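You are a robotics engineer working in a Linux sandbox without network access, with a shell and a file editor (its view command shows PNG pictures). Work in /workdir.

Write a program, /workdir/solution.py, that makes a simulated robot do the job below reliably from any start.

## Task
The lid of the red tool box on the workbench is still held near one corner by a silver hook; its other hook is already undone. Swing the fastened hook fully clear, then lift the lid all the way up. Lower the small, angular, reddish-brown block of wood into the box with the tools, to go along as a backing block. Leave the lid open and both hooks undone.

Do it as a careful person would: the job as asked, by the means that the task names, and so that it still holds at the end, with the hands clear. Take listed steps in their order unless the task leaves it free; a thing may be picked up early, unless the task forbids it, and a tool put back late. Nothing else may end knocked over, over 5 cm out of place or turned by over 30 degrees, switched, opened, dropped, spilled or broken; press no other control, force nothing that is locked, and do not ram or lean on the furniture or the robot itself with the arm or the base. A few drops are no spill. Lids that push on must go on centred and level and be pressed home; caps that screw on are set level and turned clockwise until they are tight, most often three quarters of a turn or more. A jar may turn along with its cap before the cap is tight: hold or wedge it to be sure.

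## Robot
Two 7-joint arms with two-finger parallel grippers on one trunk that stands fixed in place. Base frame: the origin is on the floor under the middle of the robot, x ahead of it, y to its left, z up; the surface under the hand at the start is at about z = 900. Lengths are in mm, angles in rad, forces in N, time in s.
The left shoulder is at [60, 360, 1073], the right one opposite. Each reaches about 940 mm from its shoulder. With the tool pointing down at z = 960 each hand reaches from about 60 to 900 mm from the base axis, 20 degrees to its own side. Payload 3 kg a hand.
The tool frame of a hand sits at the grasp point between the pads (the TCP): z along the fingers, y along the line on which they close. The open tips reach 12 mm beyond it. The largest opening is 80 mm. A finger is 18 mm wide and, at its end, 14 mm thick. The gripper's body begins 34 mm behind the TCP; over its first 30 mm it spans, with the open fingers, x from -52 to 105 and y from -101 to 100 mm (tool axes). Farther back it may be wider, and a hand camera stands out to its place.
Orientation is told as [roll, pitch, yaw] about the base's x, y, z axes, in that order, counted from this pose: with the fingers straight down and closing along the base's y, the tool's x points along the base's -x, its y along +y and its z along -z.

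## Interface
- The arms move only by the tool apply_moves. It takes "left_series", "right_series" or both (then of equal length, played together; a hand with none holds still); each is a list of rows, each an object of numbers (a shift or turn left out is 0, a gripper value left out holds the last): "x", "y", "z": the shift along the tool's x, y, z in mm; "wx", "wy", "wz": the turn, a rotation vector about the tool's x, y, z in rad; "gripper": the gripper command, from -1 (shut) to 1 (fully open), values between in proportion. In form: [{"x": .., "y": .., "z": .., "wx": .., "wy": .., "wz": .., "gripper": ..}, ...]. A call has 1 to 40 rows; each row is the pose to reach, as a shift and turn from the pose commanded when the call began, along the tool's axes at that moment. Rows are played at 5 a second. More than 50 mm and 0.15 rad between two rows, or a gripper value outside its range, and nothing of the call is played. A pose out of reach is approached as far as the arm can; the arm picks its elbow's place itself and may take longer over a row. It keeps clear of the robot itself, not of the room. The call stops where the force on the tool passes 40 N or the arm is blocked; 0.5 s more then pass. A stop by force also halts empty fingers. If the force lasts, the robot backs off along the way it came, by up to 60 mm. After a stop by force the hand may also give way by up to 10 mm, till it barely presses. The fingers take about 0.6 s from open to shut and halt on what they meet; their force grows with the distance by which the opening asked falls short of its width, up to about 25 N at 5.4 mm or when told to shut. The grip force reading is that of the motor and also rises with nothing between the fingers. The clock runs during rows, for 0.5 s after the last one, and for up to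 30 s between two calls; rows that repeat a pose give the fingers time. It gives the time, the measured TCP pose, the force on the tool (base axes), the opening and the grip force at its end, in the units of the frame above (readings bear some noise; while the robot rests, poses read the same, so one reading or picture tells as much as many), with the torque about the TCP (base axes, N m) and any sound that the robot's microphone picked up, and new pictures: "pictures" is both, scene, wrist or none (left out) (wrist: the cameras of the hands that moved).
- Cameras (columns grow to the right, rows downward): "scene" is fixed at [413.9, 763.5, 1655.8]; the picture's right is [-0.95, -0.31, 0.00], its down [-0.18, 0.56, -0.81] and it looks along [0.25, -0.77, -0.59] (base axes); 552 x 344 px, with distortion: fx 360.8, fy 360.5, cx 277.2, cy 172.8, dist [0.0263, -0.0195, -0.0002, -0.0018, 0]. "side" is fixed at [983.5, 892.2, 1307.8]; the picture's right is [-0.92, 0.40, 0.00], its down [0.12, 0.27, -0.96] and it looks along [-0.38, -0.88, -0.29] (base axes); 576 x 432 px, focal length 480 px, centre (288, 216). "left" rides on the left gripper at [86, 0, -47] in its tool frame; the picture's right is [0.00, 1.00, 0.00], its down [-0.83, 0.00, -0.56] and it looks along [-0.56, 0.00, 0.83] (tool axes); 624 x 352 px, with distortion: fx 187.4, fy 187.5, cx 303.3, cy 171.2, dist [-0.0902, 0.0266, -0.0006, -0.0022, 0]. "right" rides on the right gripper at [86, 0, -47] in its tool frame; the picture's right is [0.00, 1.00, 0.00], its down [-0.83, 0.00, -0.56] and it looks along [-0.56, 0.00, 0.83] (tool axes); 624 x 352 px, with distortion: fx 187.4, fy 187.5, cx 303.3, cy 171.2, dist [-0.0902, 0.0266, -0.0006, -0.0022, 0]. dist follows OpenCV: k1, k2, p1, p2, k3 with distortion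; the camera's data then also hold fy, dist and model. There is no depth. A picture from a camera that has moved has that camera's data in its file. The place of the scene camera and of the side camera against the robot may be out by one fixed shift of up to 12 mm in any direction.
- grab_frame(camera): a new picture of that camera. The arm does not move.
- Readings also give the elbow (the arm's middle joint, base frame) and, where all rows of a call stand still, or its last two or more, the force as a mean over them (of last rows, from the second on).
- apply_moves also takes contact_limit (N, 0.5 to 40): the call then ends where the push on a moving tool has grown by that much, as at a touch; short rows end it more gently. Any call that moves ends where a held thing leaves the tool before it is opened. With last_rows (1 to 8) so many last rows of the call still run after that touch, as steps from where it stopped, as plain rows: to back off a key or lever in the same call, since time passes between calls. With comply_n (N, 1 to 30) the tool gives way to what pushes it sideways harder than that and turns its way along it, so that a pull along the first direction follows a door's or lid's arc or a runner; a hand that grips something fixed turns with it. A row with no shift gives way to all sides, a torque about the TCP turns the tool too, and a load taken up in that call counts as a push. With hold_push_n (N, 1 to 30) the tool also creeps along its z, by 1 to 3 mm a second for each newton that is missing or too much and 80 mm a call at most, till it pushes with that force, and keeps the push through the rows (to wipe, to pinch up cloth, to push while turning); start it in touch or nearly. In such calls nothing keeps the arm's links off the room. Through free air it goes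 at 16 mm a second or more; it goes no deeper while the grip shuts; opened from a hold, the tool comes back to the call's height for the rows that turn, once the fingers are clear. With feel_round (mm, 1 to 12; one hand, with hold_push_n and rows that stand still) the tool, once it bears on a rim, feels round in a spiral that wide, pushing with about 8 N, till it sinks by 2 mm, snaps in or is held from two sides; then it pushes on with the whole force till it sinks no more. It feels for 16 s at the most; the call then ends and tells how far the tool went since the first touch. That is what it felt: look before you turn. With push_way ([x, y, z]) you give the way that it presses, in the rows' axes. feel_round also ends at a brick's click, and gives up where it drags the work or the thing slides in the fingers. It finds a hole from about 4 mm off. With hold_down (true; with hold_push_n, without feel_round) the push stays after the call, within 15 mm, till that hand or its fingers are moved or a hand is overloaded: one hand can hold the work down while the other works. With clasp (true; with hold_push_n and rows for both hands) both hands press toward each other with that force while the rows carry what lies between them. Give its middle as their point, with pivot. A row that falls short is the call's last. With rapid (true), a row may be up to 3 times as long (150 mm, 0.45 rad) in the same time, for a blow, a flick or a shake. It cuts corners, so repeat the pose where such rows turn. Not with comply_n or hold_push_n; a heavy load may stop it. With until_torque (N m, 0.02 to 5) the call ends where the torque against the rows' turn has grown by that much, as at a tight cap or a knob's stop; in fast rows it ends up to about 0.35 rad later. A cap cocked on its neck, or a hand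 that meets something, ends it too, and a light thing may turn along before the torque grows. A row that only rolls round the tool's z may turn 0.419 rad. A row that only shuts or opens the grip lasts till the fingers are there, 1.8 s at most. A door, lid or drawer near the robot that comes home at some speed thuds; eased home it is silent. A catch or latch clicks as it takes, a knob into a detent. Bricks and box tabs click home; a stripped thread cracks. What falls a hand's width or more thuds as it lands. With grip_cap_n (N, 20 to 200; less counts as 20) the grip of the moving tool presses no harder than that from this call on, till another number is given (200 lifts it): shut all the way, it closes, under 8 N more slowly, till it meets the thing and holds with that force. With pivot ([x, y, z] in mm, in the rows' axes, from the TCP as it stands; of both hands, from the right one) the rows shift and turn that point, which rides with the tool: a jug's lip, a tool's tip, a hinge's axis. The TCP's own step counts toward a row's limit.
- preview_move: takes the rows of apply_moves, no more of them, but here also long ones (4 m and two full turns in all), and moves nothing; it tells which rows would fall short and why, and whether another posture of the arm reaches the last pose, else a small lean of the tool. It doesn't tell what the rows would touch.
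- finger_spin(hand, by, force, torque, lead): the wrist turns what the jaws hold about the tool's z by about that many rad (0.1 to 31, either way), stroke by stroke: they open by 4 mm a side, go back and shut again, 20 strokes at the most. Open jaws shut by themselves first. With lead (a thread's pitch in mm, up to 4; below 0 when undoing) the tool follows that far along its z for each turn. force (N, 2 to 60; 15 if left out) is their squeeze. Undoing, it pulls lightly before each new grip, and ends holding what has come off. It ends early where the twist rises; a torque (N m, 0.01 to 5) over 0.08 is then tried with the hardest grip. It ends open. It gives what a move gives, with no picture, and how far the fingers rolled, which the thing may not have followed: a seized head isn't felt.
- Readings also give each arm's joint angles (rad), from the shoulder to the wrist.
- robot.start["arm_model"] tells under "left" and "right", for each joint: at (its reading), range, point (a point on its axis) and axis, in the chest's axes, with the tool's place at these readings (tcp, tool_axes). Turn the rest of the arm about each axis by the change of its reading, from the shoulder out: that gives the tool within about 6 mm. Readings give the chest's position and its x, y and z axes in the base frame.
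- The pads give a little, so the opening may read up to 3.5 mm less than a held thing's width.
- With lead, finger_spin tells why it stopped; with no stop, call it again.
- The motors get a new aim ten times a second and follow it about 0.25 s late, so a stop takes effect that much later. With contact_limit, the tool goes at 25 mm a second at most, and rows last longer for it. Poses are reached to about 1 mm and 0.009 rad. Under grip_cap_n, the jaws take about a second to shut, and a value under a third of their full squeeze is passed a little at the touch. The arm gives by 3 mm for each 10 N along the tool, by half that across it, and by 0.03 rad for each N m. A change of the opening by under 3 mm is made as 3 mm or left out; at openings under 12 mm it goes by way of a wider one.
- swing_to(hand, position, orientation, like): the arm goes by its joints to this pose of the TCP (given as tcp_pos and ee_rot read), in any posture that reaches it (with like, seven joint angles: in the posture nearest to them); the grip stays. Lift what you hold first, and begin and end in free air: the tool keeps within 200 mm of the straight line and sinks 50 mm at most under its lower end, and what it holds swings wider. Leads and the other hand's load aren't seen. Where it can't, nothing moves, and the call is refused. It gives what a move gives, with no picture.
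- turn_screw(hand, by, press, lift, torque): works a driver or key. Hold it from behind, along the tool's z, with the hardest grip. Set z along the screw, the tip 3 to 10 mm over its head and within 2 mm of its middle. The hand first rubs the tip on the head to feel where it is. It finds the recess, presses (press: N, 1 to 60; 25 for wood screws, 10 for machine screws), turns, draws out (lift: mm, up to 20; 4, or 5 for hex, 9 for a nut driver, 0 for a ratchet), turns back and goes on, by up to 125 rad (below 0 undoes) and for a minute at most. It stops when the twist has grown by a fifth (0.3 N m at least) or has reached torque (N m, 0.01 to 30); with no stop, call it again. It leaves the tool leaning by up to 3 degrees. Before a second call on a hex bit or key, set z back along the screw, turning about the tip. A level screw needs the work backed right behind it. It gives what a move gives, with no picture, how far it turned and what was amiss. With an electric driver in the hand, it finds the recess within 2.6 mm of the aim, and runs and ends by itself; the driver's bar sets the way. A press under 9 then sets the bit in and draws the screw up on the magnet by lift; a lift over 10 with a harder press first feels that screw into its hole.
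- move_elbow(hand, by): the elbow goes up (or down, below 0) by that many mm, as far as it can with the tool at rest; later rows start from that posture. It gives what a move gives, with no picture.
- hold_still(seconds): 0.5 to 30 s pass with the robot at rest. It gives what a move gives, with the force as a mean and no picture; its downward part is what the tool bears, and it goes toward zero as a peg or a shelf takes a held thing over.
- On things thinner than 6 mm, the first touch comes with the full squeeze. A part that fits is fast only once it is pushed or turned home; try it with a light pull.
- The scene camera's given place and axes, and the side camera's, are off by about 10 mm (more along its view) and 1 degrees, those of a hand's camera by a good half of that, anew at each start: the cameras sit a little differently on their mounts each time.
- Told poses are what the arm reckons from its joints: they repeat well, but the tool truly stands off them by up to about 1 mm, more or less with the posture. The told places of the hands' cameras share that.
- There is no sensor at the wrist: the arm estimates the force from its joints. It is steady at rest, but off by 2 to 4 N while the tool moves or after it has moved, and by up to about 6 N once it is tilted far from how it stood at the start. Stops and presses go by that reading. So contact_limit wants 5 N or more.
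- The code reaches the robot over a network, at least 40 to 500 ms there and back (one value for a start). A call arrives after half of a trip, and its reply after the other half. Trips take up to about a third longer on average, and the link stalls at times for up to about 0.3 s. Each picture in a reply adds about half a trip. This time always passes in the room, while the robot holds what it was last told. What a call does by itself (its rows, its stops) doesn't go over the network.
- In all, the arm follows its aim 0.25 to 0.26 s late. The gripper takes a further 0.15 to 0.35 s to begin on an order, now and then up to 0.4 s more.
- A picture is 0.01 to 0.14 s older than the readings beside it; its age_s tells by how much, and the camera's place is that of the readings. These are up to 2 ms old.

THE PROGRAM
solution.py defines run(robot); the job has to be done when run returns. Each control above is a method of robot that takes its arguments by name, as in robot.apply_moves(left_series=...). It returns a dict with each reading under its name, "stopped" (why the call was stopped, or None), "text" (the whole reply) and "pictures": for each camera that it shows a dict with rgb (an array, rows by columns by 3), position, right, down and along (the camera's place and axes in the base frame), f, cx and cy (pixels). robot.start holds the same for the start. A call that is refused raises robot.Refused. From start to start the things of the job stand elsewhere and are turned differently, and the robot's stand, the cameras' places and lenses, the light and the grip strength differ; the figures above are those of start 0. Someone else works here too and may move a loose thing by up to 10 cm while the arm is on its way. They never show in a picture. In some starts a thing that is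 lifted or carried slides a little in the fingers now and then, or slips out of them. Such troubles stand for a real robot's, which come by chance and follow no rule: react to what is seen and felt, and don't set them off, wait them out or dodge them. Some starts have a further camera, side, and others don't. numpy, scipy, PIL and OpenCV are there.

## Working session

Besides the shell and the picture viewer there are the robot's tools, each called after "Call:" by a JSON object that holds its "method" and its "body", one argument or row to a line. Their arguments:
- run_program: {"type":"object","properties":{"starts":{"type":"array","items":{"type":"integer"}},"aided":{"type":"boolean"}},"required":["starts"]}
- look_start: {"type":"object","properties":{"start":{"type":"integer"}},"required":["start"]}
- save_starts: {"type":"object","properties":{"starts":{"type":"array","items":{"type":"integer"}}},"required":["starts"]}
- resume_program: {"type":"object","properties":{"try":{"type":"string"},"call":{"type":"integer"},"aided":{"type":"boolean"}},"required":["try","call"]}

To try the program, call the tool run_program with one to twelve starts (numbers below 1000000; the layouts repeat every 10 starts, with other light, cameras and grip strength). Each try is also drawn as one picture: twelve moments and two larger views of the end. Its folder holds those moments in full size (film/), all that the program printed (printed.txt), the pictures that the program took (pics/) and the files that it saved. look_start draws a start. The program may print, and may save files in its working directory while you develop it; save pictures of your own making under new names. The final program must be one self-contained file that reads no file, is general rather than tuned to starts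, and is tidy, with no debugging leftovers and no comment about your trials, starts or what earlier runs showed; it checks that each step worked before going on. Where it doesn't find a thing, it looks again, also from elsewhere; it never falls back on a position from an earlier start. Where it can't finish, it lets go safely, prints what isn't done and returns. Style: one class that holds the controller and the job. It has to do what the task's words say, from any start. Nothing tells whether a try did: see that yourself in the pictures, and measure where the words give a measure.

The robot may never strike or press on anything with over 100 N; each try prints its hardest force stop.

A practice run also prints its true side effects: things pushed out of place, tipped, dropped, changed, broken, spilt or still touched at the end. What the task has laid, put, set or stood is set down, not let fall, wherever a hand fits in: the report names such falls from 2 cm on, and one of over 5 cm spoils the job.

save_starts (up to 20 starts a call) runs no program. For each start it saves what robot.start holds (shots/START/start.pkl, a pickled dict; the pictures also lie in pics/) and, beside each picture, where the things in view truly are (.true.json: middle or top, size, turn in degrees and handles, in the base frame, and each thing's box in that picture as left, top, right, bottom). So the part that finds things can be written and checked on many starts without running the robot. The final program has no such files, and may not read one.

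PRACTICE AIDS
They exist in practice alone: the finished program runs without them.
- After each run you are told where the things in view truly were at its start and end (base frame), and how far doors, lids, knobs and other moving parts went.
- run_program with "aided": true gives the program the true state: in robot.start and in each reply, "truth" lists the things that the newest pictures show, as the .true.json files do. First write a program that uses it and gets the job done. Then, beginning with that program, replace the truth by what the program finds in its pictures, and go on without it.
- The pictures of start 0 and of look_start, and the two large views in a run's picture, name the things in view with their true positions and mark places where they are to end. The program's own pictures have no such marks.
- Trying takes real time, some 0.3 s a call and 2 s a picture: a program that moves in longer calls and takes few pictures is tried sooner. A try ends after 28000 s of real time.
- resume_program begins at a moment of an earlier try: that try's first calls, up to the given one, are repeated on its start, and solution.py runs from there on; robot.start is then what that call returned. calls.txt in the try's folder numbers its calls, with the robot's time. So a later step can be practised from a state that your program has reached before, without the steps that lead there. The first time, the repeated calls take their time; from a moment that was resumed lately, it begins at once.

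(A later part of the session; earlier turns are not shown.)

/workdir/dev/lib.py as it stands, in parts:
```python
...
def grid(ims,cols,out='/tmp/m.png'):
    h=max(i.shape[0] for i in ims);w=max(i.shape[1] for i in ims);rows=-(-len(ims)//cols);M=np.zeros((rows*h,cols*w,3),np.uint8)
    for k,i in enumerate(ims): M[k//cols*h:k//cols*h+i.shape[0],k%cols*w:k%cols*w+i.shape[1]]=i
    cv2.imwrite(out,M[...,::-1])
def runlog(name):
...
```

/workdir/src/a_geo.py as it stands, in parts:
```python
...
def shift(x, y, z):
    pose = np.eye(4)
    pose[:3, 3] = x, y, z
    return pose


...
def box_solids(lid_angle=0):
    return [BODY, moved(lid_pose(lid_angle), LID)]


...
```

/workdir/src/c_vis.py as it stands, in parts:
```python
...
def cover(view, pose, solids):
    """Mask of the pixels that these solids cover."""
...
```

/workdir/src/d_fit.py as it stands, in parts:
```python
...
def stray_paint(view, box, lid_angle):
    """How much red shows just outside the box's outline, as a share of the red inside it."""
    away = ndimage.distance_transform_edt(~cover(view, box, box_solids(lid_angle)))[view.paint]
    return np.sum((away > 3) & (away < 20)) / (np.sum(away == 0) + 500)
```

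```bash
cd /workdir; python3 - <<'E'
import glob,re,numpy as np
for f in sorted(glob.glob('runs/01[2-6]_*/trace.txt')):
    L=open(f).read().split('\n');stage=''
    for i,l in enumerate(L):
        if l.startswith('> '): stage=l[2:]
        if l.startswith('< box_stands') and 'True' in l and max(map(float,re.findall(r"', ([0-9.]+)\)",l)))>0.009: print(f[5:16],stage,l[19:90])
        m=re.match(r'< fit_box \S+ share (\S+)',l)
        if m and float(m[1])<.75 and stage in('undo_hook','open_lid'): print(f[5:16],stage,l[16:130])
E
```

```text
012_start32 deliver  [('left', 0.018), ('scene', 0.0), ('side', 0.0)] -> True
012_start33 deliver  [('right', 0.012), ('scene', 0.0), ('side', 0.0)] -> True
012_start34 pick  [('scene', 0.0), ('side', 0.012)] -> True
012_start37 deliver  [('right', 0.021), ('scene', 0.0), ('side', 0.0)] -> True
012_start38 deliver  [('left', 0.016), ('scene', 0.0), ('side', 0.003)] -> True
012_start39 deliver  [('left', 0.019), ('scene', 0.0), ('side', 0.0)] -> True
014_start30 way_to_open_bench  [('right', 0.019), ('scene', 0.0), ('side', 0.003)] -> True
014_start35 way_to_open_bench  [('right', 0.018), ('scene', 0.0), ('side', 0.0)] -> True
015_start40 way_to_open_bench  [('right', 0.017), ('scene', 0.0), ('side', 0.005)] -> True
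015_start43 way_to_open_bench  [('right', 0.017), ('scene', 0.0), ('side', 0.005)] -> True
015_start44 way_to_open_bench  [('right', 0.021), ('scene', 0.0), ('side', 0.004)] -> True
015_start46 way_to_open_bench  [('right', 0.02), ('scene', 0.0), ('side', 0.002)] -> True
015_start47 way_to_open_bench  [('right', 0.027), ('scene', 0.0), ('side', 0.002)] -> True
016_start50 pick  [('right', 0.014)] -> True
016_start50 way_to_open_bench  [('right', 0.019), ('scene', 0.0)] -> True
016_start53 pick  [('left', 0.013)] -> True
016_start54 undo_hook  share 0.00 step [0. 0. 0. 0. 0. 0.] err [-50.   70.5   0.1   0.    0.    4. ]
016_start54 open_lid  share 0.48 step [16.  -2.   0.   0.   0.   3.3] err [  0.4 -83.    0.    0.    0.    0.3]
```

```bash
cd /workdir; cat > dev/t22.py <<'E'
exec(open('/workdir/dev/lib.py').read())
ims=[]
for name in ['015_start47','015_start44']:
    log=runlog(name)
    l=[l for l in log if l['stage']=='deliver' and l['cam']=='right'][-1];v=l['v']
    away=ndimage.distance_transform_edt(~cover(v,l['box'],box_solids(105)))
    im=v.rgb.astype(np.uint8).copy();im[v.paint&(away>3)&(away<20)]=(0,255,0);im[(away>0)&(away<1.1)]=(255,255,0);ims.append(im)
    print([round(stray_paint(v,l['box']@shift(*d,0),105),3) for d in [(0,0),(10,0),(-10,0),(0,10),(0,-10),(40,0),(-40,0),(0,40),(0,-40)]])
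grid(ims,2)
E
python3 dev/t22.py
```

```text
[np.float64(0.027), np.float64(0.072), np.float64(0.021), np.float64(0.022), np.float64(0.05), np.float64(0.118), np.float64(0.022), np.float64(0.014), np.float64(0.104)]
[np.float64(0.021), np.float64(0.068), np.float64(0.02), np.float64(0.021), np.float64(0.05), np.float64(0.115), np.float64(0.02), np.float64(0.016), np.float64(0.099)]
```

View /tmp/m.png

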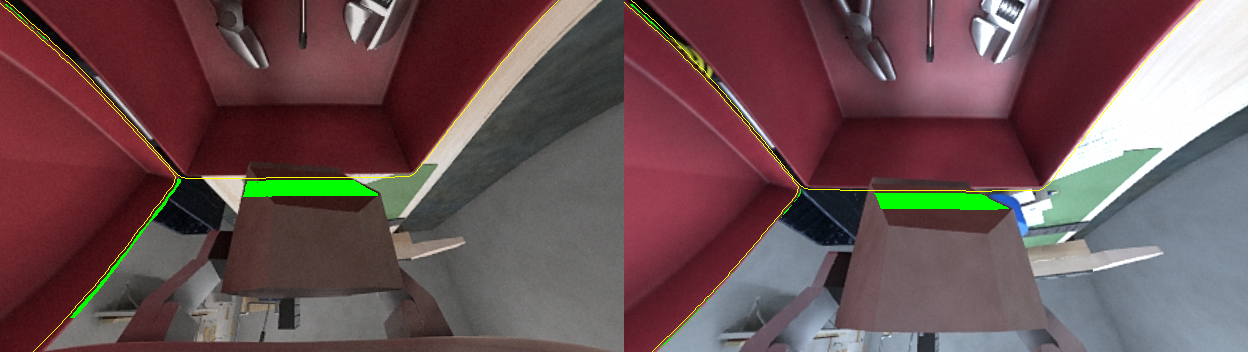

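```bash
cd /workdir; ls; ls src dev runs; wc -l src/*; cat dev/build.sh
```

```text
dev
pics
runs
shots
solution.py
src
start0
summ.py
dev:
aid.py
base.py
blk.pkl
blk.py
build.sh
col.py
crop.py
dbg.py
e1.py
e2.py
e3.py
e4.py
e5.py
e6.py
geo.pkl
geo.py
inn.py
kin.py
lib.py
mont.py
shape.py
sum.sh
t1.py
t10.py
t11.py
t12.py
t13.py
t14.py
t15.py
t16.py
t17.py
t18.py
t19.py
t2.py
t20.py
t21.py
t22.py
t3.py
t4.py
t5.py
t6.py
t7.py
t8.py
t9.py
tr.sh
x1.py

runs:
002_start0
003_start0
004_start0
005_start0
006_start1
007_start0
007_start1
008_start20
008_start21
009_start20
010_start22
010_start23
010_start24
010_start25
011_start26
011_start27
011_start28
011_start29
012_start30
012_start31
012_start32
012_start33
012_start34
012_start35
012_start36
012_start37
012_start38
012_start39
013_start30
013_start35
014_start30
014_start32
014_start35
014_start39
015_start40
015_start41
015_start42
015_start43
015_start44
015_start45
015_start46
015_start47
015_start48
015_start49
016_start50
016_start51
016_start52
016_start53
016_start54
016_start59

src:
a_geo.py
c_vis.py
d_fit.py
d_gblock.py
d_plan.py
e_job.py
  148 src/a_geo.py
  175 src/c_vis.py
   77 src/d_fit.py
  160 src/d_gblock.py
  154 src/d_plan.py
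  584 src/e_job.py
 1298 total
#!/bin/bash
# build.sh final | dev [extra.py]
cd /workdir; cat src/[a-e]_*.py > solution.py
if [ "$1" = dev ]; then python3 - "$2" <<'P'
import sys
s=open('/workdir/dev/dbg.py').read()
if sys.argv[1]: s=s.replace('#EXTRA',open(sys.argv[1]).read())
open('/workdir/solution.py','a').write(s)
P
fi
python3 -c "import solution"
```

```bash
cd /workdir; cat src/e_job.py
```

```text
# ---------------------------------------------------------------- the job

class ToolBoxJob:
    """Works the two arms; a step that can't be done raises RuntimeError with the reason."""

    def __init__(self, robot):
        self.robot = robot
        self.now = dict(robot.start)
        self.greys = {camera: colour_cast(picture['rgb']) for camera, picture in robot.start['pictures'].items()}
        self.mounts = {}
        self.box = None
        self.hooks = {}
        self.lid_angle = 0
        self.bench = SimpleNamespace(free=np.zeros(CELLS.shape[:2]), things=np.full(CELLS.shape[:2], 999.0))
        self.stowed = False
        self.load = None
        self.snags = []
        self.margin = 4
        self.shoulder, self.wrist_middle, self.home = {}, {}, {}
        for hand in HANDS:
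            arm = robot.start['arm_model'][hand]
            self.shoulder[hand] = np.add(self.now['chest position'], arm['point'][0])
            sense = -np.sign(np.dot(arm['axis'][6], arm['tool_axes'][2]))
            self.wrist_middle[hand] = sense * math.degrees(np.mean(arm['range'][6]))
            self.home[hand] = aim(self.shoulder[hand] + (270, 0, 260))

    # ------------------------------------------------------------ moving

    def tool(self, hand):
        rotation = Rotation.from_euler('xyz', self.now[hand + '_ee_rot']).as_rotvec()
        return shift(*self.now[hand + '_tcp_pos']) @ turn(np.degrees(rotation)) @ turn(Y * 180)

    def azimuth(self, hand, point):
        away = np.subtract(point[:2], self.shoulder[hand][:2])
        return math.degrees(math.atan2(away[1], away[0]))

    def roll(self, hand, tool):
        """How far the wrist is rolled from the middle of its range at this pose."""
        heading = math.degrees(math.atan2(-tool[0, 1], tool[1, 1]))
        return (heading - self.azimuth(hand, tool[:3, 3]) - self.wrist_middle[hand] + 180) % 360 - 180

    def stretch(self, hand, tool):
        """The distance from the shoulder to the wrist at this pose."""
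        x, y, z = (self.shoulder[hand] - tool[:3, 3]) @ tool[:3, :3]
        return math.hypot(math.hypot(x, y) - WRIST[0], z + WRIST[1])

    def strain(self, hand, *tools):
        """A cost that grows toward the ends of the arm's range and is endless beyond them."""
        stretch = [self.stretch(hand, tool) for tool in tools]
        roll = max(abs(self.roll(hand, tool)) for tool in tools)
        if max(stretch) > FULL_STRETCH or min(stretch) < 280 or roll > 152:
            return math.inf
        return (max(0, (max(stretch) - FULL_STRETCH + 20) / 14, (420 - min(stretch)) / 70) ** 2
                + max(0, (roll - 125) / 27) ** 2)

    def drawn_in(self, hand, tool, stretch=FULL_STRETCH - 4):
        """The pose, shifted level toward the shoulder as far as the arm needs it."""
        step = shift(*turn(Z * self.azimuth(hand, tool[:3, 3]))[:3, 0] * -2)
        for _ in range(200):
            if self.stretch(hand, tool) <= stretch:
                break
            tool = step @ tool
        return tool

    def path(self, hand, start, poses, step):
        """Poses at most `step` apart through the given ones, turning the way the wrist allows."""
        path = []
        for end in poses:
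            swing = (self.roll(hand, end) + self.azimuth(hand, end[:3, 3])
                     - self.roll(hand, start) - self.azimuth(hand, start[:3, 3]))
            tilt = turn_of(inv(start) @ turn(Z * -swing) @ end)
            way = end[:3, 3] - start[:3, 3]
            count = math.ceil(max(norm(way) / step, (abs(swing) + norm(tilt)) / min(7.5, step / 3), 1e-3))
            for share in np.arange(1, count + 1) / count:
                pose = turn(Z * swing * share) @ start @ turn(tilt * share)
                pose[:3, 3] = start[:3, 3] + way * share
                path.append(pose)
            start = end
        return path

    def play(self, hand, path, opening=None, **options):
        """Play the poses as rows; true if nothing stopped them. Notes when a load is lost."""
        start = self.tool(hand)
        for first in range(0, len(path), 40):
            rows = []
            for pose in path[first:first + 40]:
                local = inv(start) @ pose
                values = [*local[:3, 3], *np.radians(turn_of(local))]
                rows.append(dict(zip(('x', 'y', 'z', 'wx', 'wy', 'wz'), map(float, values))))
                if opening is not None:
                    rows[-1]['gripper'] = float(np.clip(opening / 40 - 1, -1, 1))
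            self.now.update(self.robot.apply_moves(**{hand + '_series': rows}, **options))
            if self.load and (self.stopped_by('left the tool') or self.now[self.load.hand + '_opening'] < 20):
                self.load = None
                return False
            if self.now['stopped']:
                return False
            start = pose
        return True

    def stopped_by(self, words):
        return words in str(self.now['stopped'])

    def move(self, hand, *poses, step=20, **options):
        """Go in straight lines through the poses; true if nothing stopped the hand."""
        return self.play(hand, self.path(hand, self.tool(hand), poses, step), **options)

    def travel(self, hand, *poses, step=35, **options):
        """Go through free air, as near to the poses as the arm reaches."""
        path = [self.drawn_in(hand, pose) for pose in self.path(hand, self.tool(hand), poses, step)]
        return self.play(hand, path + path[-1:], **options)

    def passable(self, hand, route, bulk):
        """True if the bulk that rides with the tool keeps off everything along these waypoints."""
        bodies = (moved(self.drawn_in(hand, pose), bulk) for pose in self.path(hand, route[0], route[1:], 20))
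        return all(room_to_box(self.box, self.lid_angle, body) > 22 and (room_to_things(self.bench, body) > 12).all()
                   for body in bodies)

    def route(self, hand, end, bulk=HAND, lowest=0):
        """Waypoints from over the hand to over `end`, as low as what stands between allows."""
        start = self.tool(hand)
        if self.box is None:
            return [start, end]
        lowest = max(lowest, min(start[2, 3], end[2, 3]))
        for height, aside in itertools.product(np.arange(lowest, lowest + 500, 20), (0, 60)):
            route = [raised(start, height), raised(end, height)]
            route.insert(1, shift(*self.box[:3, 0] * -aside) @ route[1])
            if height > BENCH_Z + 420 or self.passable(hand, route, bulk):
                break
        return route

    def go(self, hand, pose, **options):
        """Travel to a pose, over the box where that is in the way."""
        return self.travel(hand, *self.route(hand, pose), pose, **options)

    def ease(self, hand, pose, step=5, limit=7):
        """Go slowly to a pose; true if the hand got there. A touch counts once it comes twice."""
        for _ in range(4):
            before = self.tool(hand)
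            if self.move(hand, pose, step=step, contact_limit=limit):
                return True
            if gap(before, self.tool(hand))[0] < 1 or not self.stopped_by('force'):
                break
        return False

    def touch(self, hand, pose, way):
        """Creep along `way` to something expected at `pose`; gives how far past that it was met."""
        self.ease(hand, shift(*way * 6) @ pose, step=1.5, limit=5)
        return (self.tool(hand)[:3, 3] - pose[:3, 3]) @ way

    def set_fingers(self, hand, opening):
        self.play(hand, [self.tool(hand)], opening)
        return self.now[hand + '_opening']

    def park(self, hand):
        """Lift the hand clear of everything and bring it back in front of its shoulder."""
        tool, home = self.tool(hand), self.home[hand]
        if gap(tool, home)[0] > 5:
            self.travel(hand, raised(tool, home[2, 3] - 30), home)

    def park_other(self, hand):
        self.park(HANDS[hand == HANDS[0]])

    # ------------------------------------------------------------ seeing

    def view(self, camera, picture):
        rgb = picture['rgb'].astype(np.float32)
        told = shift(*picture['position'])
        axes = np.column_stack([picture['right'], picture['down'], picture['along']])
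        told[:3, :3] = Rotation.from_matrix(axes).as_matrix()
        view = SimpleNamespace(
            camera=camera, rgb=rgb, told=told, pose=told @ self.mounts.get(camera, np.eye(4)),
            focal=np.array([picture['f'], picture.get('fy', picture['f'])]),
            centre=np.array([picture['cx'], picture['cy']]) - 0.5,
            dist=np.array(picture.get('dist', np.zeros(5)), float),
            grey=self.greys[camera], red=cv2.GaussianBlur(redness(rgb), (0, 0), 0.7),
            clear=np.pad(np.ones(np.subtract(rgb.shape[:2], 8), bool), 4))
        if camera in HANDS:
            view.clear &= ~cover(view, self.tool(camera), hand_solids(self.now[camera + '_opening']))
        view.paint = (view.red > 0.1) & view.clear
        return view

    def look(self, camera):
        reply = self.robot.grab_frame(camera=camera)
        self.now.update(reply)
        return self.view(camera, reply['pictures'][camera])

    def look_around(self):
        return [self.look(camera) for camera in self.greys if camera not in HANDS]

    def viewpoint(self, hand, point, heading, pitch, distance):
        """The pose at which the hand's camera sees the point from about that far."""
        ahead = CAMERA + distance * np.array([-0.45, 0, 0.89])
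        return self.drawn_in(hand, aim(point, heading, pitch, ahead), FULL_STRETCH - 15)

    def look_from(self, hand, pose):
        self.park_other(hand)
        self.go(hand, pose, opening=None if self.load else 80)
        return self.look(hand)

    def look_at_box(self, hand, point, heading, pitch, distance):
        """A picture from the hand's camera; the point and the heading are in the box frame."""
        heading += turn_of(self.box)[2]
        return self.look_from(hand, self.viewpoint(hand, moved(self.box, point), heading, pitch, distance))

    def look_out(self, hand, heading):
        """A picture of the bench from high over it."""
        point = shift(*self.shoulder[hand][:2], BENCH_Z) @ turn(Z * heading) @ [720, 0, 0, 1]
        return self.look_from(hand, self.viewpoint(hand, point[:3], heading, 0, 520))

    # ------------------------------------------------------------ the box

    def find_box(self, views):
        """Find the box roughly, looking again from other places if need be."""
        for lookout in [None, *LOOKOUTS]:
            if lookout:
                views = [self.look_out(*lookout)] + self.look_around()
            box, agreement = search_box(views, self.lid_angle)
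            if agreement > 0.6:
                facing = box[:3, 3] * (1, 1, 0) if self.box is None else self.box[:3, 0]
                self.box = box if box[:3, 0] @ facing > 0 else box @ turn(Z * 180)
                return
        raise RuntimeError('the tool box was not found')

    def survey(self):
        """Look at the shut box from several sides, to measure it, its hooks and the cameras."""
        middle = (0, 0, 100)
        stations = {
            'left': [(middle, -60, 0, 380), (middle, -30, 40, 380), ((FRONT_X, 130, 110), -30, 30, 200),
                     (middle, 5, 25, 340), (middle, 45, 5, 380)],
            'right': [(middle, 85, -5, 380), (middle, 45, 25, 380), (middle, 0, 0, 360),
                      (middle, 10, 45, 320), ((FRONT_X, -130, 110), 20, 30, 200)]}
        self.find_box([self.view(*item) for item in self.robot.start['pictures'].items()])
        for _ in range(4):
            views = [self.look_at_box('left', *station) for station in stations['left']]
            self.park('left')
            views += self.look_around()
            views += [self.look_at_box('right', *station) for station in stations['right']]
            box, _, shares = calibrate(views, self.box, {}, (32, 16, 8, 3))
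            hooks = {y: hook_angle(views, box, y) for y in HOOK_YS}
            if min(share for view, share in zip(views, shares) if view.camera in HANDS) < 0.5:
                self.find_box([self.look_out('right', 15)] + self.look_around())
            elif min(seen for _, seen in hooks.values()) < 0.5:
                self.box = box @ turn(Z * 180)
            else:
                self.hooks = {y: angle for y, (angle, _) in hooks.items()}
                self.box, self.mounts, _ = calibrate(views, box, self.hooks, (3, 2))
                return
        raise RuntimeError('the tool box and its hooks could not be measured')

    def fit_box(self, views, reaches):
        """The box's pose fitted to these pictures, and the share of its outline that fits."""
        def edges_at(view, pose, reach):
            return box_edges(view, pose, reach, self.hooks, self.lid_angle)

        box, count = refine(views, self.box, edges_at, np.array([1, 1, 0, 0, 0, 0.2]) * reaches[0], reaches)
        return box, count / (sum(len(outline(view, box, box_solids(self.lid_angle), 5)[0]) for view in views) + 1)

    def find_box_again(self, hand):
        self.travel(hand, raised(self.tool(hand), BENCH_Z + 400))
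        views = [self.look_at_box(hand, (-60, 0, 100), heading, 0, 420) for heading in (-25, 25)]
        self.find_box(views + self.look_around())
        self.box, _ = self.fit_box(views, (16, 8, 4, 2))

    def box_stands(self, views):
        """True if the box is where it was measured."""
        return max(stray_paint(view, self.box, self.lid_angle) for view in views) < 0.03

    def stand_before(self, hand, local, opening):
        """Bring the tool to a pose in the box frame and measure the box anew from there."""
        for _ in range(5):
            self.go(hand, self.box @ local, opening=opening)
            view = self.look(hand)
            before, (self.box, share) = self.box, self.fit_box([view], (8, 4, 2))
            if share < 0.5 or not self.box_stands([view]):
                self.find_box_again(hand)
            elif np.less(gap(before, self.box), (3, 1)).all():
                return
        raise RuntimeError('the tool box does not stand still')

    def feel_front(self, hand, local):
        """Touch the box's front, as expected at this pose in its frame, and correct its place."""
        self.move(hand, self.box @ shift(-7, 0, 0) @ local, step=5, contact_limit=8)
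        past = self.touch(hand, self.box @ local, self.box[:3, 0])
        if abs(past) < 5:
            self.box = self.box @ shift(past, 0, 0)
        return abs(past) < 5

    def back_off(self, hand):
        self.travel(hand, shift(*self.box[:3, 0] * -30) @ self.tool(hand), step=20)

    def undo_hook(self, y, hand='right'):
        """Push the hook's shank sideways and then down with the corner of the shut fingers."""
        def corner(out, side, z):
            return aim((FRONT_X - out, y + side, z), 0, 50, FINGER_CORNER)

        self.park_other(hand)
        for _ in range(5):
            self.stand_before(hand, corner(37, 15, 112), 0)
            if self.feel_front(hand, corner(0, 15, 112)):
                sweep = [(15, 112), (-16, 112), (-25, 103)]
                self.move(hand, *(self.box @ corner(3, *point) for point in sweep), step=3, contact_limit=12)
                self.move(hand, self.box @ corner(3, -25, 92), step=1.5, contact_limit=7)
            self.back_off(hand)
            self.travel(hand, self.box @ corner(45, 0, 165), step=20)
            angle, seen = hook_angle([self.look(hand)], self.box, y)
            if seen > 0.5:
                self.hooks[y] = angle
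            if self.hooks[y] > HOOK_OPEN - 5:
                return
        raise RuntimeError('a hook did not swing clear')

    def open_lid(self, hand='right'):
        """Pinch the peg that the hook held and carry it round the hinge."""
        def pinch(angle, pitch, out=1.5):
            slant = math.radians(pitch + angle - 90)
            out += 9 * max(abs(math.sin(slant)), 0.5) + 2.2
            return lid_pose(angle) @ aim((FRONT_X - out, HOOK_YS[0], PEG_Z), 0, pitch + angle, FINGER_END)

        self.park_other(hand)
        for _ in range(5):
            self.stand_before(hand, pinch(0, 60, 30), 24)
            if not self.feel_front(hand, pinch(0, 60, 0)):
                self.back_off(hand)
                continue
            self.move(hand, self.box @ pinch(0, 60))
            if 4 < self.set_fingers(hand, 0) < 10:
                top = LID_OPEN - 1
                last = next((pitch for pitch in range(15, 45, 5)
                             if self.stretch(hand, self.box @ pinch(top, pitch)) < FULL_STRETCH - 15), 45)
                self.play(hand, [self.box @ pinch(top * share, 60 + (last - 60) * share)
                                 for share in (1 - np.cos(np.linspace(0, math.pi, 41)[1:])) / 2])
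            self.set_fingers(hand, 24)
            self.travel(hand, self.tool(hand) @ shift(0, 0, -40), step=20)
            if self.measure_lid(hand):
                return
        raise RuntimeError('the lid did not come all the way up')

    def measure_lid(self, hand):
        """Look at the lid from high in front of the box; true if it is all the way up."""
        view = self.look_from(hand, self.box @ aim((-130, -60, 400), 0, 14))
        angle = lid_swing(view, self.box)
        self.lid_angle = LID_OPEN if angle >= LID_OPEN - 5 else angle
        self.box, _ = self.fit_box([view], (8, 4, 2))
        return self.lid_angle == LID_OPEN

    def map_tools(self, hand='right'):
        """Which cells of the box's floor, one to the mm, are taken by something."""
        view = self.look_at_box(hand, (0, 0, FLOOR_Z), 0, -15, 340)
        cells = lattice(*(np.arange(-half, half + 1) for half in INSIDE), [FLOOR_Z + 6])[:, :, 0]
        colours, seen, _ = level_map(view, self.box, cells)
        paint = redness(colours)
        taken = (paint < 0.3 * np.median(paint)) | (paint < 0.68 * ndimage.grey_closing(paint, 23))
        return ndimage.binary_dilation(ndimage.binary_opening(seen & taken), iterations=2).astype(float)

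    def map_bench(self, block):
        """Look at the bench between the block and the box from three sides and chart it."""
        middle = 0.6 * foot_of(block)[:3, 3] + 0.4 * self.box[:3, 3]
        hand = self.nearer_hand(middle)
        views = [self.look_from(hand, self.viewpoint(hand, middle, self.azimuth(hand, middle) + side, 10, 520))
                 for side in (-25, 5, 35)]
        self.bench = chart_bench(views, self.box, self.lid_angle, block)

    # ------------------------------------------------------------ the block

    def in_box(self, block):
        middle = moved(block, BLOCK_MIDDLE)
        return over_box(self.box, middle) and middle[2] < BENCH_Z + RIM_Z

    def nearer_hand(self, point):
        return min(HANDS, key=lambda hand: norm(point - self.shoulder[hand]))

    def examine(self, point, distance):
        """Look at this place from two sides; gives the block's pose if it shows there."""
        point = np.array([*point[:2], BENCH_Z + 30])
        hand = self.nearer_hand(point)
        if over_box(self.box, point):
            middle = moved(inv(self.box), point).clip((-20, -70, 30), (20, 70, 30))
            return measure_block([self.look_at_box(hand, middle + side * Y, 0, -12, distance + 20)
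                                  for side in (-50, 50)])
        views = []
        for heading in self.azimuth(hand, point) + np.array([-35, 35]):
            poses = (self.viewpoint(hand, point, heading, 5, far) for far in range(distance, 900, 20))
            views.append(self.look_from(hand, next(
                pose for pose in poses if room_to_box(self.box, self.lid_angle, moved(pose, HAND)) > 30)))
        return measure_block(views)

    def places_to_look(self, last):
        """Where the block may be, and from how far to look.

        That is where it was last, wherever something like it shows, and in the box.
        """
        if last is not None:
            yield from itertools.product([moved(last, BLOCK_MIDDLE)], (260, 190))
        for lookout, distance in zip(LOOKOUTS, (260, 230, 300, 210)):
            sightings = block_sightings([self.look_out(*lookout)] + self.look_around())
            yield from [(sighting.point, distance) for sighting in sightings
                        if 300 < norm(sighting.point - self.shoulder[self.nearer_hand(sighting.point)]) < 1050][:2]
        yield from itertools.product(moved(self.box, [(0, 100, 0), (0, -100, 0)]), (260, 190))

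    def find_block(self, last):
        for place in self.places_to_look(last):
            block = self.examine(*place)
            if block is not None:
                return block
        raise RuntimeError('the block was not found')

    def grip_cost(self, hand, tool):
        """The cost of taking or leaving the block with the tool at this pose."""
        strain, bulk, slope = self.strain(hand, tool), moved(tool, HAND), abs(tool[2, 1])
        if strain == math.inf or slope > 0.42 or bulk[:, 2].min() < BENCH_Z + 10:
            return math.inf
        least = self.margin if over_box(self.box, tool[:3, 3]) else 18
        room = room_to_box(self.box, self.lid_angle, bulk) / least
        snags = sum(np.less(gap(snag, tool), (25, 20)).all() for snag in self.snags)
        clutter = math.sqrt(np.sum(room_to_things(self.bench, bulk) < 5))
        return strain + (4 * slope) ** 2 + 8 * snags + clutter + max(0, 2.5 - room) ** 2 if room > 1 else math.inf

    def plan(self, block, tools, detour):
        """The next carry: into the box, or to a bare spot from which the block goes in better."""
        rest, grips = rest_for(block)
        foot, shape = block @ inv(rest), moved(rest, BLOCK)
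        under, weights = underside(shape)
        picks, endings, plans = [], [], []
        for grip in grips:
            places = places_in_box(shape, under, weights, grip, tools, self.margin)
            for hand in HANDS:
                taking = self.grip_cost(hand, foot @ grip.tool)
                picks.append(Option(grip.cost + taking, hand, grip, None))
                for cost, place in places:
                    tool = self.box @ place @ grip.tool
                    cost += grip.cost + self.strain(hand, tool, shift(0, 0, RIM_Z + 20) @ tool)
                    endings.append(Option(cost, hand, grip, None))
                    plans.append(Option(cost + taking, hand, grip, self.box @ place))
        picks, endings, plans = cheapest(picks, 8), cheapest(endings, 12), cheapest(plans, 1)
        spots = sorted(((detour + max(0, 3 - room / 40) ** 2 + norm(point - self.box[:3, 3]) / 400, point)
                        for room, point in open_spots(self.bench)), key=lambda spot: spot[0])
        for (cost, point), angle in itertools.product(spots[:60], range(0, 360, 20)):
            if not picks or not endings or plans and cost + picks[0].cost + endings[0].cost > plans[0].cost:
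                break
            place = shift(*point) @ turn(Z * angle)
            cost += min(ending.cost + self.grip_cost(ending.hand, place @ ending.grip.tool) for ending in endings)
            plans = cheapest(plans + [
                Option(cost + pick.cost + self.grip_cost(pick.hand, place @ pick.grip.tool), pick.hand, pick.grip, place)
                for pick in picks if cost < math.inf], 1)
        if not plans:
            raise RuntimeError('no hand can take the block from where it lies'
                               + (', though that is in the box' if self.in_box(block) else ''))
        cost, hand, grip, place = plans[0]
        return SimpleNamespace(hand=hand, width=grip.width, cost=cost, held=inv(foot @ grip.tool) @ block,
                               origin=block, target=place @ rest)

    def pick(self, plan):
        """Close in on the block, watching it, and take it; true if it is in the hand."""
        hand, block = plan.hand, plan.origin
        self.park_other(hand)
        self.go(hand, shift(0, 0, 110) @ block @ inv(plan.held), opening=80)
        for height in (45, 0):
            view = self.look(hand)
            block = follow_block(view, block)
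            if block is None or not self.box_stands([view]):
                break
            tool = self.drawn_in(hand, shift(0, 0, height) @ block @ inv(plan.held), FULL_STRETCH + (not height) * 9)
            if not self.ease(hand, tool):
                self.snags.append(block @ inv(plan.held))
                break
        else:
            if abs(self.set_fingers(hand, 0) - plan.width) < 6:
                plan.origin, self.load = block, plan
                return True
            self.snags.append(tool)
        self.let_go(hand, 80)
        return False

    def let_go(self, hand, opening):
        """Open the fingers and draw the hand straight up."""
        self.load = None
        self.set_fingers(hand, opening)
        self.travel(hand, raised(self.tool(hand), BENCH_Z + RIM_Z + 55), step=15)

    def way_to_open_bench(self, hand, bulk):
        """Waypoints, just over the bench, to the roomiest spot for raising the block that is held."""
        start = shift(0, 0, SKIM) @ self.tool(hand)
        here, there = foot_of(start @ self.load.held)[:3, 3], self.load.target[:3, 3]
        spots = sorted(open_spots(self.bench),
                       key=lambda spot: (norm(spot[1] - here) + norm(spot[1] - there)) / 6 - min(spot[0], 150))
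        ways = ([start, shift(*(point - here)[:2], 0) @ start] for _, point in spots[:80])
        return next((way for way in ways if self.strain(hand, way[1]) < 2 and self.passable(hand, way, bulk)), [start])

    def deliver(self, target):
        """Carry the block to the target and lower it till it stands; true if it was let go there."""
        hand, held, width = self.load.hand, self.load.held, self.load.width
        tool = target @ inv(held)
        bulk = np.vstack([HAND, moved(held, BLOCK)])
        if self.in_box(target) and not self.travel(hand, *self.way_to_open_bench(hand, bulk), step=15):
            return False
        route = self.route(hand, tool, bulk, tool[2, 3] + SKIM)
        if not (self.travel(hand, route[0], step=15) and self.travel(hand, *route[1:], step=20)):
            return False
        if target is not self.load.origin and not self.box_stands([self.look(hand)] + self.look_around()):
            return False
        self.ease(hand, shift(0, 0, 8) @ tool)
        if self.load and self.tool(hand)[2, 3] - tool[2, 3] < 30 and self.touch(hand, tool, -Z) > -25 and self.load:
            self.let_go(hand, width + 18)
            return True
        if self.load:
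            self.margin += 8
        return False

    def stow_block(self):
        """Bring the block into the box, setting it down and taking it anew where that is needed."""
        tools = self.map_tools()
        block, lowered = None, False
        for attempt in range(14):
            if not self.box_stands(self.look_around()):
                self.find_box_again('right')
            block = self.find_block(block)
            if lowered and self.in_box(block):
                self.stowed = True
                return
            if not self.in_box(block):
                self.map_bench(block)
            plan = self.plan(block, tools, 2 + attempt)
            if self.pick(plan):
                lowered = self.deliver(plan.target)
                if self.load:
                    self.deliver(plan.origin)
                if self.load:
                    raise RuntimeError('the block could not be set down')
                block = self.tool(plan.hand) @ plan.held
                self.let_go(plan.hand, 80)
        raise RuntimeError('the block could not be brought into the box')

    # ------------------------------------------------------------ the whole job

    def fastened(self):
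        return [y for y, angle in self.hooks.items() if angle < HOOK_OPEN - 20]

    def inspect(self, hand='right'):
        """Look at the lid and the hooks again; true if they are as they should be left."""
        view = self.look_at_box(hand, (FRONT_X, 0, 100), 0, 10, 330)
        self.box, _ = self.fit_box([view], (8, 4, 2))
        for y in HOOK_YS:
            angle, seen = hook_angle([view], self.box, y)
            if seen > 0.5:
                self.hooks[y] = angle
        return self.measure_lid(hand) and not self.fastened()

    def work(self):
        self.survey()
        for _ in range(3):
            for y in self.fastened():
                self.undo_hook(y)
            if self.lid_angle < LID_OPEN:
                self.open_lid()
            if not self.stowed:
                self.stow_block()
            if self.inspect():
                return
        raise RuntimeError('the lid or a hook does not stay open')

    def withdraw(self):
        """Set down what is still held, right where it is, and take both hands away."""
        if self.load:
            hand, held = self.load.hand, self.load.held
            self.ease(hand, shift(0, 0, BENCH_Z - foot_of(self.tool(hand) @ held)[2, 3]) @ self.tool(hand))
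            self.let_go(hand, 80)
        for hand in HANDS:
            self.park(hand)

    def run(self):
        try:
            self.work()
            print('Done: both hooks are undone, the lid is open and the block is in the box.')
        except (RuntimeError, self.robot.Refused) as trouble:
            steps = {'undoing the hook': not self.hooks or self.fastened(),
                     'opening the lid': self.lid_angle < LID_OPEN,
                     'lowering the block into the box': not self.stowed}
            print(f'Not done: {", ".join(step for step, left in steps.items() if left)} ({trouble}).')
        self.withdraw()


def run(robot):
    ToolBoxJob(robot).run()
```

```bash
cd /workdir; cat src/a_geo.py src/c_vis.py
```

```text
"""Undo the tool box's hook, open its lid and set the wooden block inside.

Lengths are in mm, angles in degrees and poses are 4 x 4 matrices. The box frame lies on the
bench under the middle of the box, with x from the hooks to the hinge, y to the left and z up.
"""
import itertools
import math
from collections import namedtuple
from types import SimpleNamespace

import cv2
import numpy as np
from scipy import ndimage
from scipy.optimize import minimize
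from scipy.spatial import ConvexHull
from scipy.spatial.transform import Rotation

X, Y, Z = np.eye(3)
inv, norm = np.linalg.inv, np.linalg.norm


# ---------------------------------------------------------------- geometry

def shift(x, y, z):
    pose = np.eye(4)
    pose[:3, 3] = x, y, z
    return pose


def turn(vector):
    """The turn by a rotation vector in degrees."""
    pose = np.eye(4)
    pose[:3, :3] = cv2.Rodrigues(np.radians(np.asarray(vector, float)))[0]
    return pose


def turn_of(pose):
    return np.degrees(Rotation.from_matrix(pose[:3, :3]).as_rotvec())


def nudge(values):
    """The pose of six values: a shift and a rotation vector."""
    return shift(*values[:3]) @ turn(values[3:6])


def moved(pose, points):
    return np.asarray(points, float) @ pose[:3, :3].T + pose[:3, 3]


def gap(one, other):
    """Distance and angle between two poses."""
    return norm(one[:3, 3] - other[:3, 3]), norm(turn_of(inv(one) @ other))


def aim(point, heading=0, pitch=0, tip=(0, 0, 0)):
    """Tool pose with its point `tip` at `point`, pitched from straight down toward `heading`."""
    return (shift(*point) @ turn(Z * heading) @ turn(Y * (180 - pitch))
            @ shift(*-np.asarray(tip, float)))


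def raised(pose, height):
    """The pose, lifted to this height if it is lower."""
    return shift(0, 0, max(0, height - pose[2, 3])) @ pose


def cuboid(low, high):
    return np.array(list(itertools.product(*zip(low, high))), float)


def casing(half_x, half_y, rings, radius=6.5):
    """Points on a box with rounded corners; each ring is a height and how far it is set in."""
    return np.array([(x * (half_x - radius + (radius - inset) * math.cos(angle)),
                      y * (half_y - radius + (radius - inset) * math.sin(angle)), z)
                     for x, y in itertools.product((-1, 1), repeat=2)
                     for angle in np.radians((0, 45, 90)) for z, inset in rings])


def pin(front, back, radius):
    """Points on the two ends of a cylinder along x."""
    angles = np.linspace(0, 2 * math.pi, 16, endpoint=False)
    return np.array([(x, radius * math.cos(a), radius * math.sin(a))
                     for x in (front, back) for a in angles])


def lattice(*spans):
    """All points of a grid, from one list of values for each axis."""
    return np.stack(np.meshgrid(*spans, indexing='ij'), -1).astype(float)


# ---------------------------------------------------------------- the robot and the things

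HANDS = ('left', 'right')
BENCH_Z = 900
CLUTTER, SKIM = 105, 30
CELL = 4
CELLS = lattice(np.arange(100, 1300, CELL), np.arange(-800, 800, CELL), [BENCH_Z + 1])[:, :, 0]
LOOKOUTS = [('left', 0), ('right', 15), ('left', -25), ('right', -10)]
CAMERA = np.array([86, 0, -47])
WRIST = (88, 207)
FULL_STRETCH = 712
FINGER_CORNER = (-9, 0, 12)
FINGER_END = (0, 0, 9.5)
HAND = np.vstack([
    lattice(np.linspace(-52, 105, 8), np.linspace(-101, 101, 9), np.linspace(-114, -34, 9)).reshape(-1, 3),
    lattice((-9, 9), (-56, 56), (-20, -4, 12)).reshape(-1, 3)])

BODY = casing(112.5, 179.8, [(0.8, 3.5), (1.8, 1), (4.3, 0), (116, 0)])
LID = casing(113.4, 181, [(116, 0), (152.7, 0), (154.7, 0.8), (155.5, 2.8)])
HINGE = shift(115, 0, 115)
LID_OPEN = 105
HOOK_YS = (-100, 100)
HOOK_Z, HOOK_OPEN = 90, 80
HOOK = [pin(-122.4, -113, 8), cuboid((-121, -13.2, -6.3), (-120, -5.4, 51.3)),
        cuboid((-121, -13.2, 44.8), (-120, 9.4, 51.3))]
FRONT_X, PEG_Z = -113, 130
INSIDE = np.array([110, 177])
FLOOR_Z, RIM_Z = 4, 115

BLOCK_TOP = np.array([(x, y, 61) for x, y in [
    (-47.5, 23.2), (5, 28.8), (8, 27.4), (44.3, 10.8), (47, -11), (33.4, -27.8), (8, -26.3),
    (-5.8, -25.5), (-20, -17.5), (-30, -9.5), (-38, -1), (-44, 8.5), (-46.5, 16)]])
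BLOCK_UNDERSIDE = np.array([(x, y, max(0, (x - 8) / 0.88)) for x, y, _ in BLOCK_TOP])
BLOCK = np.vstack([BLOCK_TOP, BLOCK_UNDERSIDE])
BLOCK_MIDDLE = np.array([-4, 2, 34])
SPOKES = np.array([[math.cos(a), math.sin(a)] for a in np.radians(range(0, 360, 12))]).T
LYING, LEANING, SETTLED = np.array([(20, 20, 2, 0.2, 0.2, 15), (20, 20, 10, 15, 15, 15), (8, 8, 1, 0.3, 0.3, 8)])


def lid_pose(angle):
    return HINGE @ turn(Y * angle) @ inv(HINGE)


def box_solids(lid_angle=0):
    return [BODY, moved(lid_pose(lid_angle), LID)]


def hook_solids(y, angle):
    return [moved(shift(0, y, HOOK_Z) @ turn(X * angle), solid) for solid in HOOK]


def hand_solids(opening):
    """The parts of a hand that its own camera sees, with a margin, in the tool frame."""
    inner = opening / 2 - 1
    finger = np.vstack([cuboid((-12, inner, -10), (12, inner + 19, 15)),
                        cuboid((-14, inner, -40), (16, inner + 34, -30))])
    return [finger, finger * (1, -1, 1), cuboid((-30, -105, -60), (30, 105, -31))]


# ---------------------------------------------------------------- pictures

def redness(rgb):
    """High on red paint and low on wood, orange, steel and grey, whatever the brightness."""
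    red, green, blue = np.moveaxis(rgb, -1, 0)
    return (red - green - np.maximum(green - blue, 0)) / (red + green + blue + 30)


def project(view, points):
    """Pixels of points in the camera's frame."""
    x, y = np.moveaxis(points[..., :2] / np.maximum(points[..., 2:], 1), -1, 0)
    k1, k2, p1, p2, k3 = view.dist
    r2 = np.minimum(x * x + y * y, 1.4 * ((view.centre / view.focal) ** 2).sum())
    gain = 1 + r2 * (k1 + r2 * (k2 + r2 * k3))
    bent = np.stack([x * gain + 2 * p1 * x * y + p2 * (r2 + 2 * x * x),
                     y * gain + 2 * p2 * x * y + p1 * (r2 + 2 * y * y)], -1)
    return bent * view.focal + view.centre


def unbend(view, pixels):
    """Rays through these pixels, in the camera's frame and one unit deep."""
    lens = np.array([[view.focal[0], 0, view.centre[0]], [0, view.focal[1], view.centre[1]], Z])
    flat = cv2.undistortPoints(np.asarray(pixels, float).reshape(-1, 1, 2), lens, view.dist)[:, 0]
    return np.column_stack([flat, np.ones(len(flat))])


def cast(view, pixels, height):
    """Where the rays through these pixels meet a level plane."""
    rays = unbend(view, pixels) @ view.pose[:3, :3].T
    return view.pose[:3, 3] + rays * (height - view.pose[2, 3]) / np.minimum(rays[:, 2:], -1e-3)


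def sample(image, pixels, outside=0):
    """Values of a picture, of one or three channels, between its pixels."""
    if image.ndim == 3:
        return np.stack([sample(image[..., c], pixels, outside) for c in range(3)], -1)
    return ndimage.map_coordinates(image, [pixels[..., 1], pixels[..., 0]], float, 1, cval=outside)


def rim(view, pose, solid, spacing, near=12):
    """Points along the outline of a convex solid at `pose`, their pixels and outward normals."""
    to_camera = inv(view.pose) @ pose
    depth = moved(to_camera, solid)[:, 2]
    ahead = depth > near
    if not ahead.any():
        return np.zeros((0, 3)), np.zeros((0, 2)), np.zeros((0, 2))
    share = ((depth[ahead, None] - near) / (depth[ahead, None] - depth[~ahead]))[..., None]
    cut = solid[ahead, None] * (1 - share) + solid[~ahead] * share
    solid = np.vstack([solid[ahead], cut.reshape(-1, 3)])
    seen = moved(to_camera, solid)
    flat = seen[:, :2] / seen[:, 2:]
    order = cv2.convexHull(flat.astype(np.float32), returnPoints=False).ravel()
    order = np.append(order, order[0])
    way = np.append(0, np.cumsum(norm(np.diff(flat[order], axis=0), axis=1)))
    count = int(np.clip(way[-1] * view.focal[0] / spacing, 8, 2000))
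    place = np.interp((np.arange(count) + 0.5) / count * way[-1], way, np.arange(len(way)))
    first, second = order[place.astype(int)], order[place.astype(int) + 1]
    near_part, far_part = place % 1 * seen[first, 2], (1 - place % 1) * seen[second, 2]
    edges = solid[second] - solid[first]
    points = solid[first] + edges * (near_part / (near_part + far_part))[:, None]
    pixels = project(view, moved(to_camera, points))
    along = project(view, moved(to_camera, points + 1e-3 * edges)) - pixels
    return points, pixels, along[:, ::-1] * (1, -1) / (norm(along, axis=1, keepdims=True) + 1e-12)


def cover(view, pose, solids):
    """Mask of the pixels that these solids cover."""
    mask = np.zeros(view.rgb.shape[:2], np.uint8)
    for solid in solids:
        pixels = rim(view, pose, solid, 3)[1]
        if len(pixels):
            cv2.fillPoly(mask, [np.round(pixels.clip(-9999, 9999) * 16).astype(np.int32)], 1, shift=4)
    return mask > 0


def outline(view, pose, solids, spacing):
    """Like rim, for the visible outline of several solids together."""
    points, pixels, normals = map(np.vstack, zip(*(rim(view, pose, s, spacing) for s in solids)))
    keep = sample(view.clear, pixels) > 0.99
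    if len(solids) > 1:
        keep &= sample(cover(view, pose, solids), pixels + 2.5 * normals) < 0.5
    return points[keep], pixels[keep], normals[keep]


def edge_offsets(view, pixels, normals):
    """Sub-pixel offsets along the normals at which the colours of the two sides are half mixed."""
    colours = sample(view.rgb, pixels[:, None] + normals[:, None] * np.linspace(-2.5, 2.5, 21)[:, None])
    inner, outer = colours[:, :2].mean(1, keepdims=True), colours[:, -2:].mean(1, keepdims=True)
    mix = ((colours - inner) * (outer - inner)).sum(-1) / (((outer - inner) ** 2).sum(-1) + 1e-6)
    return (0.5 - mix.clip(0, 1).mean(1)) * 5.25


def paint_edges(view, pose, solids, reach, red_inside=True):
    """Points on the outline of solids, each with the border of red paint found within reach."""
    points, pixels, normals = outline(view, pose, solids, 5 if red_inside else 3)
    steps = np.arange(-reach, reach + 0.1, 0.5)
    line = pixels[:, None] + normals[:, None] * steps[:, None]
    drop = sample(view.red, line - 1.5 * normals[:, None]) - sample(view.red, line + 1.5 * normals[:, None])
    drop *= sample(view.clear, line) * (1 if red_inside else -1)
    found = pixels + normals * steps[drop.argmax(1), None]
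    found += normals * edge_offsets(view, found, normals)[:, None]
    keep = drop.max(1) > 0.07
    return points[keep], found[keep], normals[keep]


def misses(view, pose, edges, mount=np.eye(4)):
    """How many pixels the model's outline lies outside the edges that were found."""
    points, found, normals = edges
    return ((project(view, moved(inv(view.pose @ mount) @ pose, points)) - found) * normals).sum(1)


def paint_overlap(views, pose, solids):
    """From 0 to 1, how well the solids at this pose agree with the red in the pictures."""
    both = either = 0
    for view in views:
        model = cover(view, pose, solids) & view.clear
        weight = 1 / (view.paint.sum() + 2000)
        both += (model & view.paint).sum() * weight
        either += (model | view.paint).sum() * weight
    return both / max(either, 1e-9)


def climb(score, start, steps, rounds=80):
    """The nearby values with the highest score, and that score."""
    simplex = np.vstack([start, start + np.diag(steps)])
    best = minimize(lambda values: -score(values), start, method='Nelder-Mead',
                    options=dict(initial_simplex=simplex, maxfev=rounds, xatol=0.3, fatol=1))
    return best.x, -best.fun


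def on_bench(values):
    return shift(values[0], values[1], BENCH_Z) @ turn(Z * values[2])


def search_box(views, lid_angle=0):
    """Rough pose of the box from the red in the pictures, and how well it agrees with them."""
    solids = box_solids(lid_angle)
    def score(values):
        return paint_overlap(views, on_bench(values), solids)

    seeds = []
    for view in views:
        if view.paint.sum() > 500:
            middle = np.median(cast(view, np.argwhere(view.paint)[::20, ::-1], BENCH_Z + 120), axis=0)
            seeds += [np.array([*middle[:2], heading]) for heading in range(-180, 180, 20)]
    if not seeds:
        return None, 0
    found = [climb(score, seed, (25, 25, 10), 120) for seed in sorted(seeds, key=score)[-4:]]
    values, agreement = max(found, key=lambda pair: pair[1])
    return on_bench(values), agreement


def lid_swing(view, box):
    return max(range(0, LID_OPEN + 1, 5), key=lambda angle: paint_overlap([view], box, box_solids(angle)))


def hook_angle(views, box, y):
    """The angle of one hook, and from 0 to 1 how much of it shows as bare steel at that angle."""
    views = [view for view in views if moved(inv(box), view.pose[:3, 3])[0] < -170]
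    arm = np.vstack([lattice([-121], [-9.5], np.arange(12, 49, 3)).reshape(-1, 3),
                     lattice([-121], np.arange(-6, 8, 3), [48]).reshape(-1, 3)])
    angles = np.arange(-16, 100, 2)
    shares = np.zeros(len(angles))
    total = 1e-9
    for view in views:
        points = np.stack([moved(box @ shift(0, y, HOOK_Z) @ turn(X * a), arm) for a in angles])
        pixels = project(view, moved(inv(view.pose), points))
        if sample(view.clear, pixels).mean() > 0.9:
            red = sample(view.red, pixels)
            weight = norm(pixels[0, 0] - pixels[-1, -1]) ** 2
            shares += weight * (1 - red / max(np.median(red), 0.1)).clip(0, 1).mean(1)
            total += weight
    return np.average(angles, weights=(shares - 0.7 * shares.max()).clip(1e-9)), shares.max() / total
```

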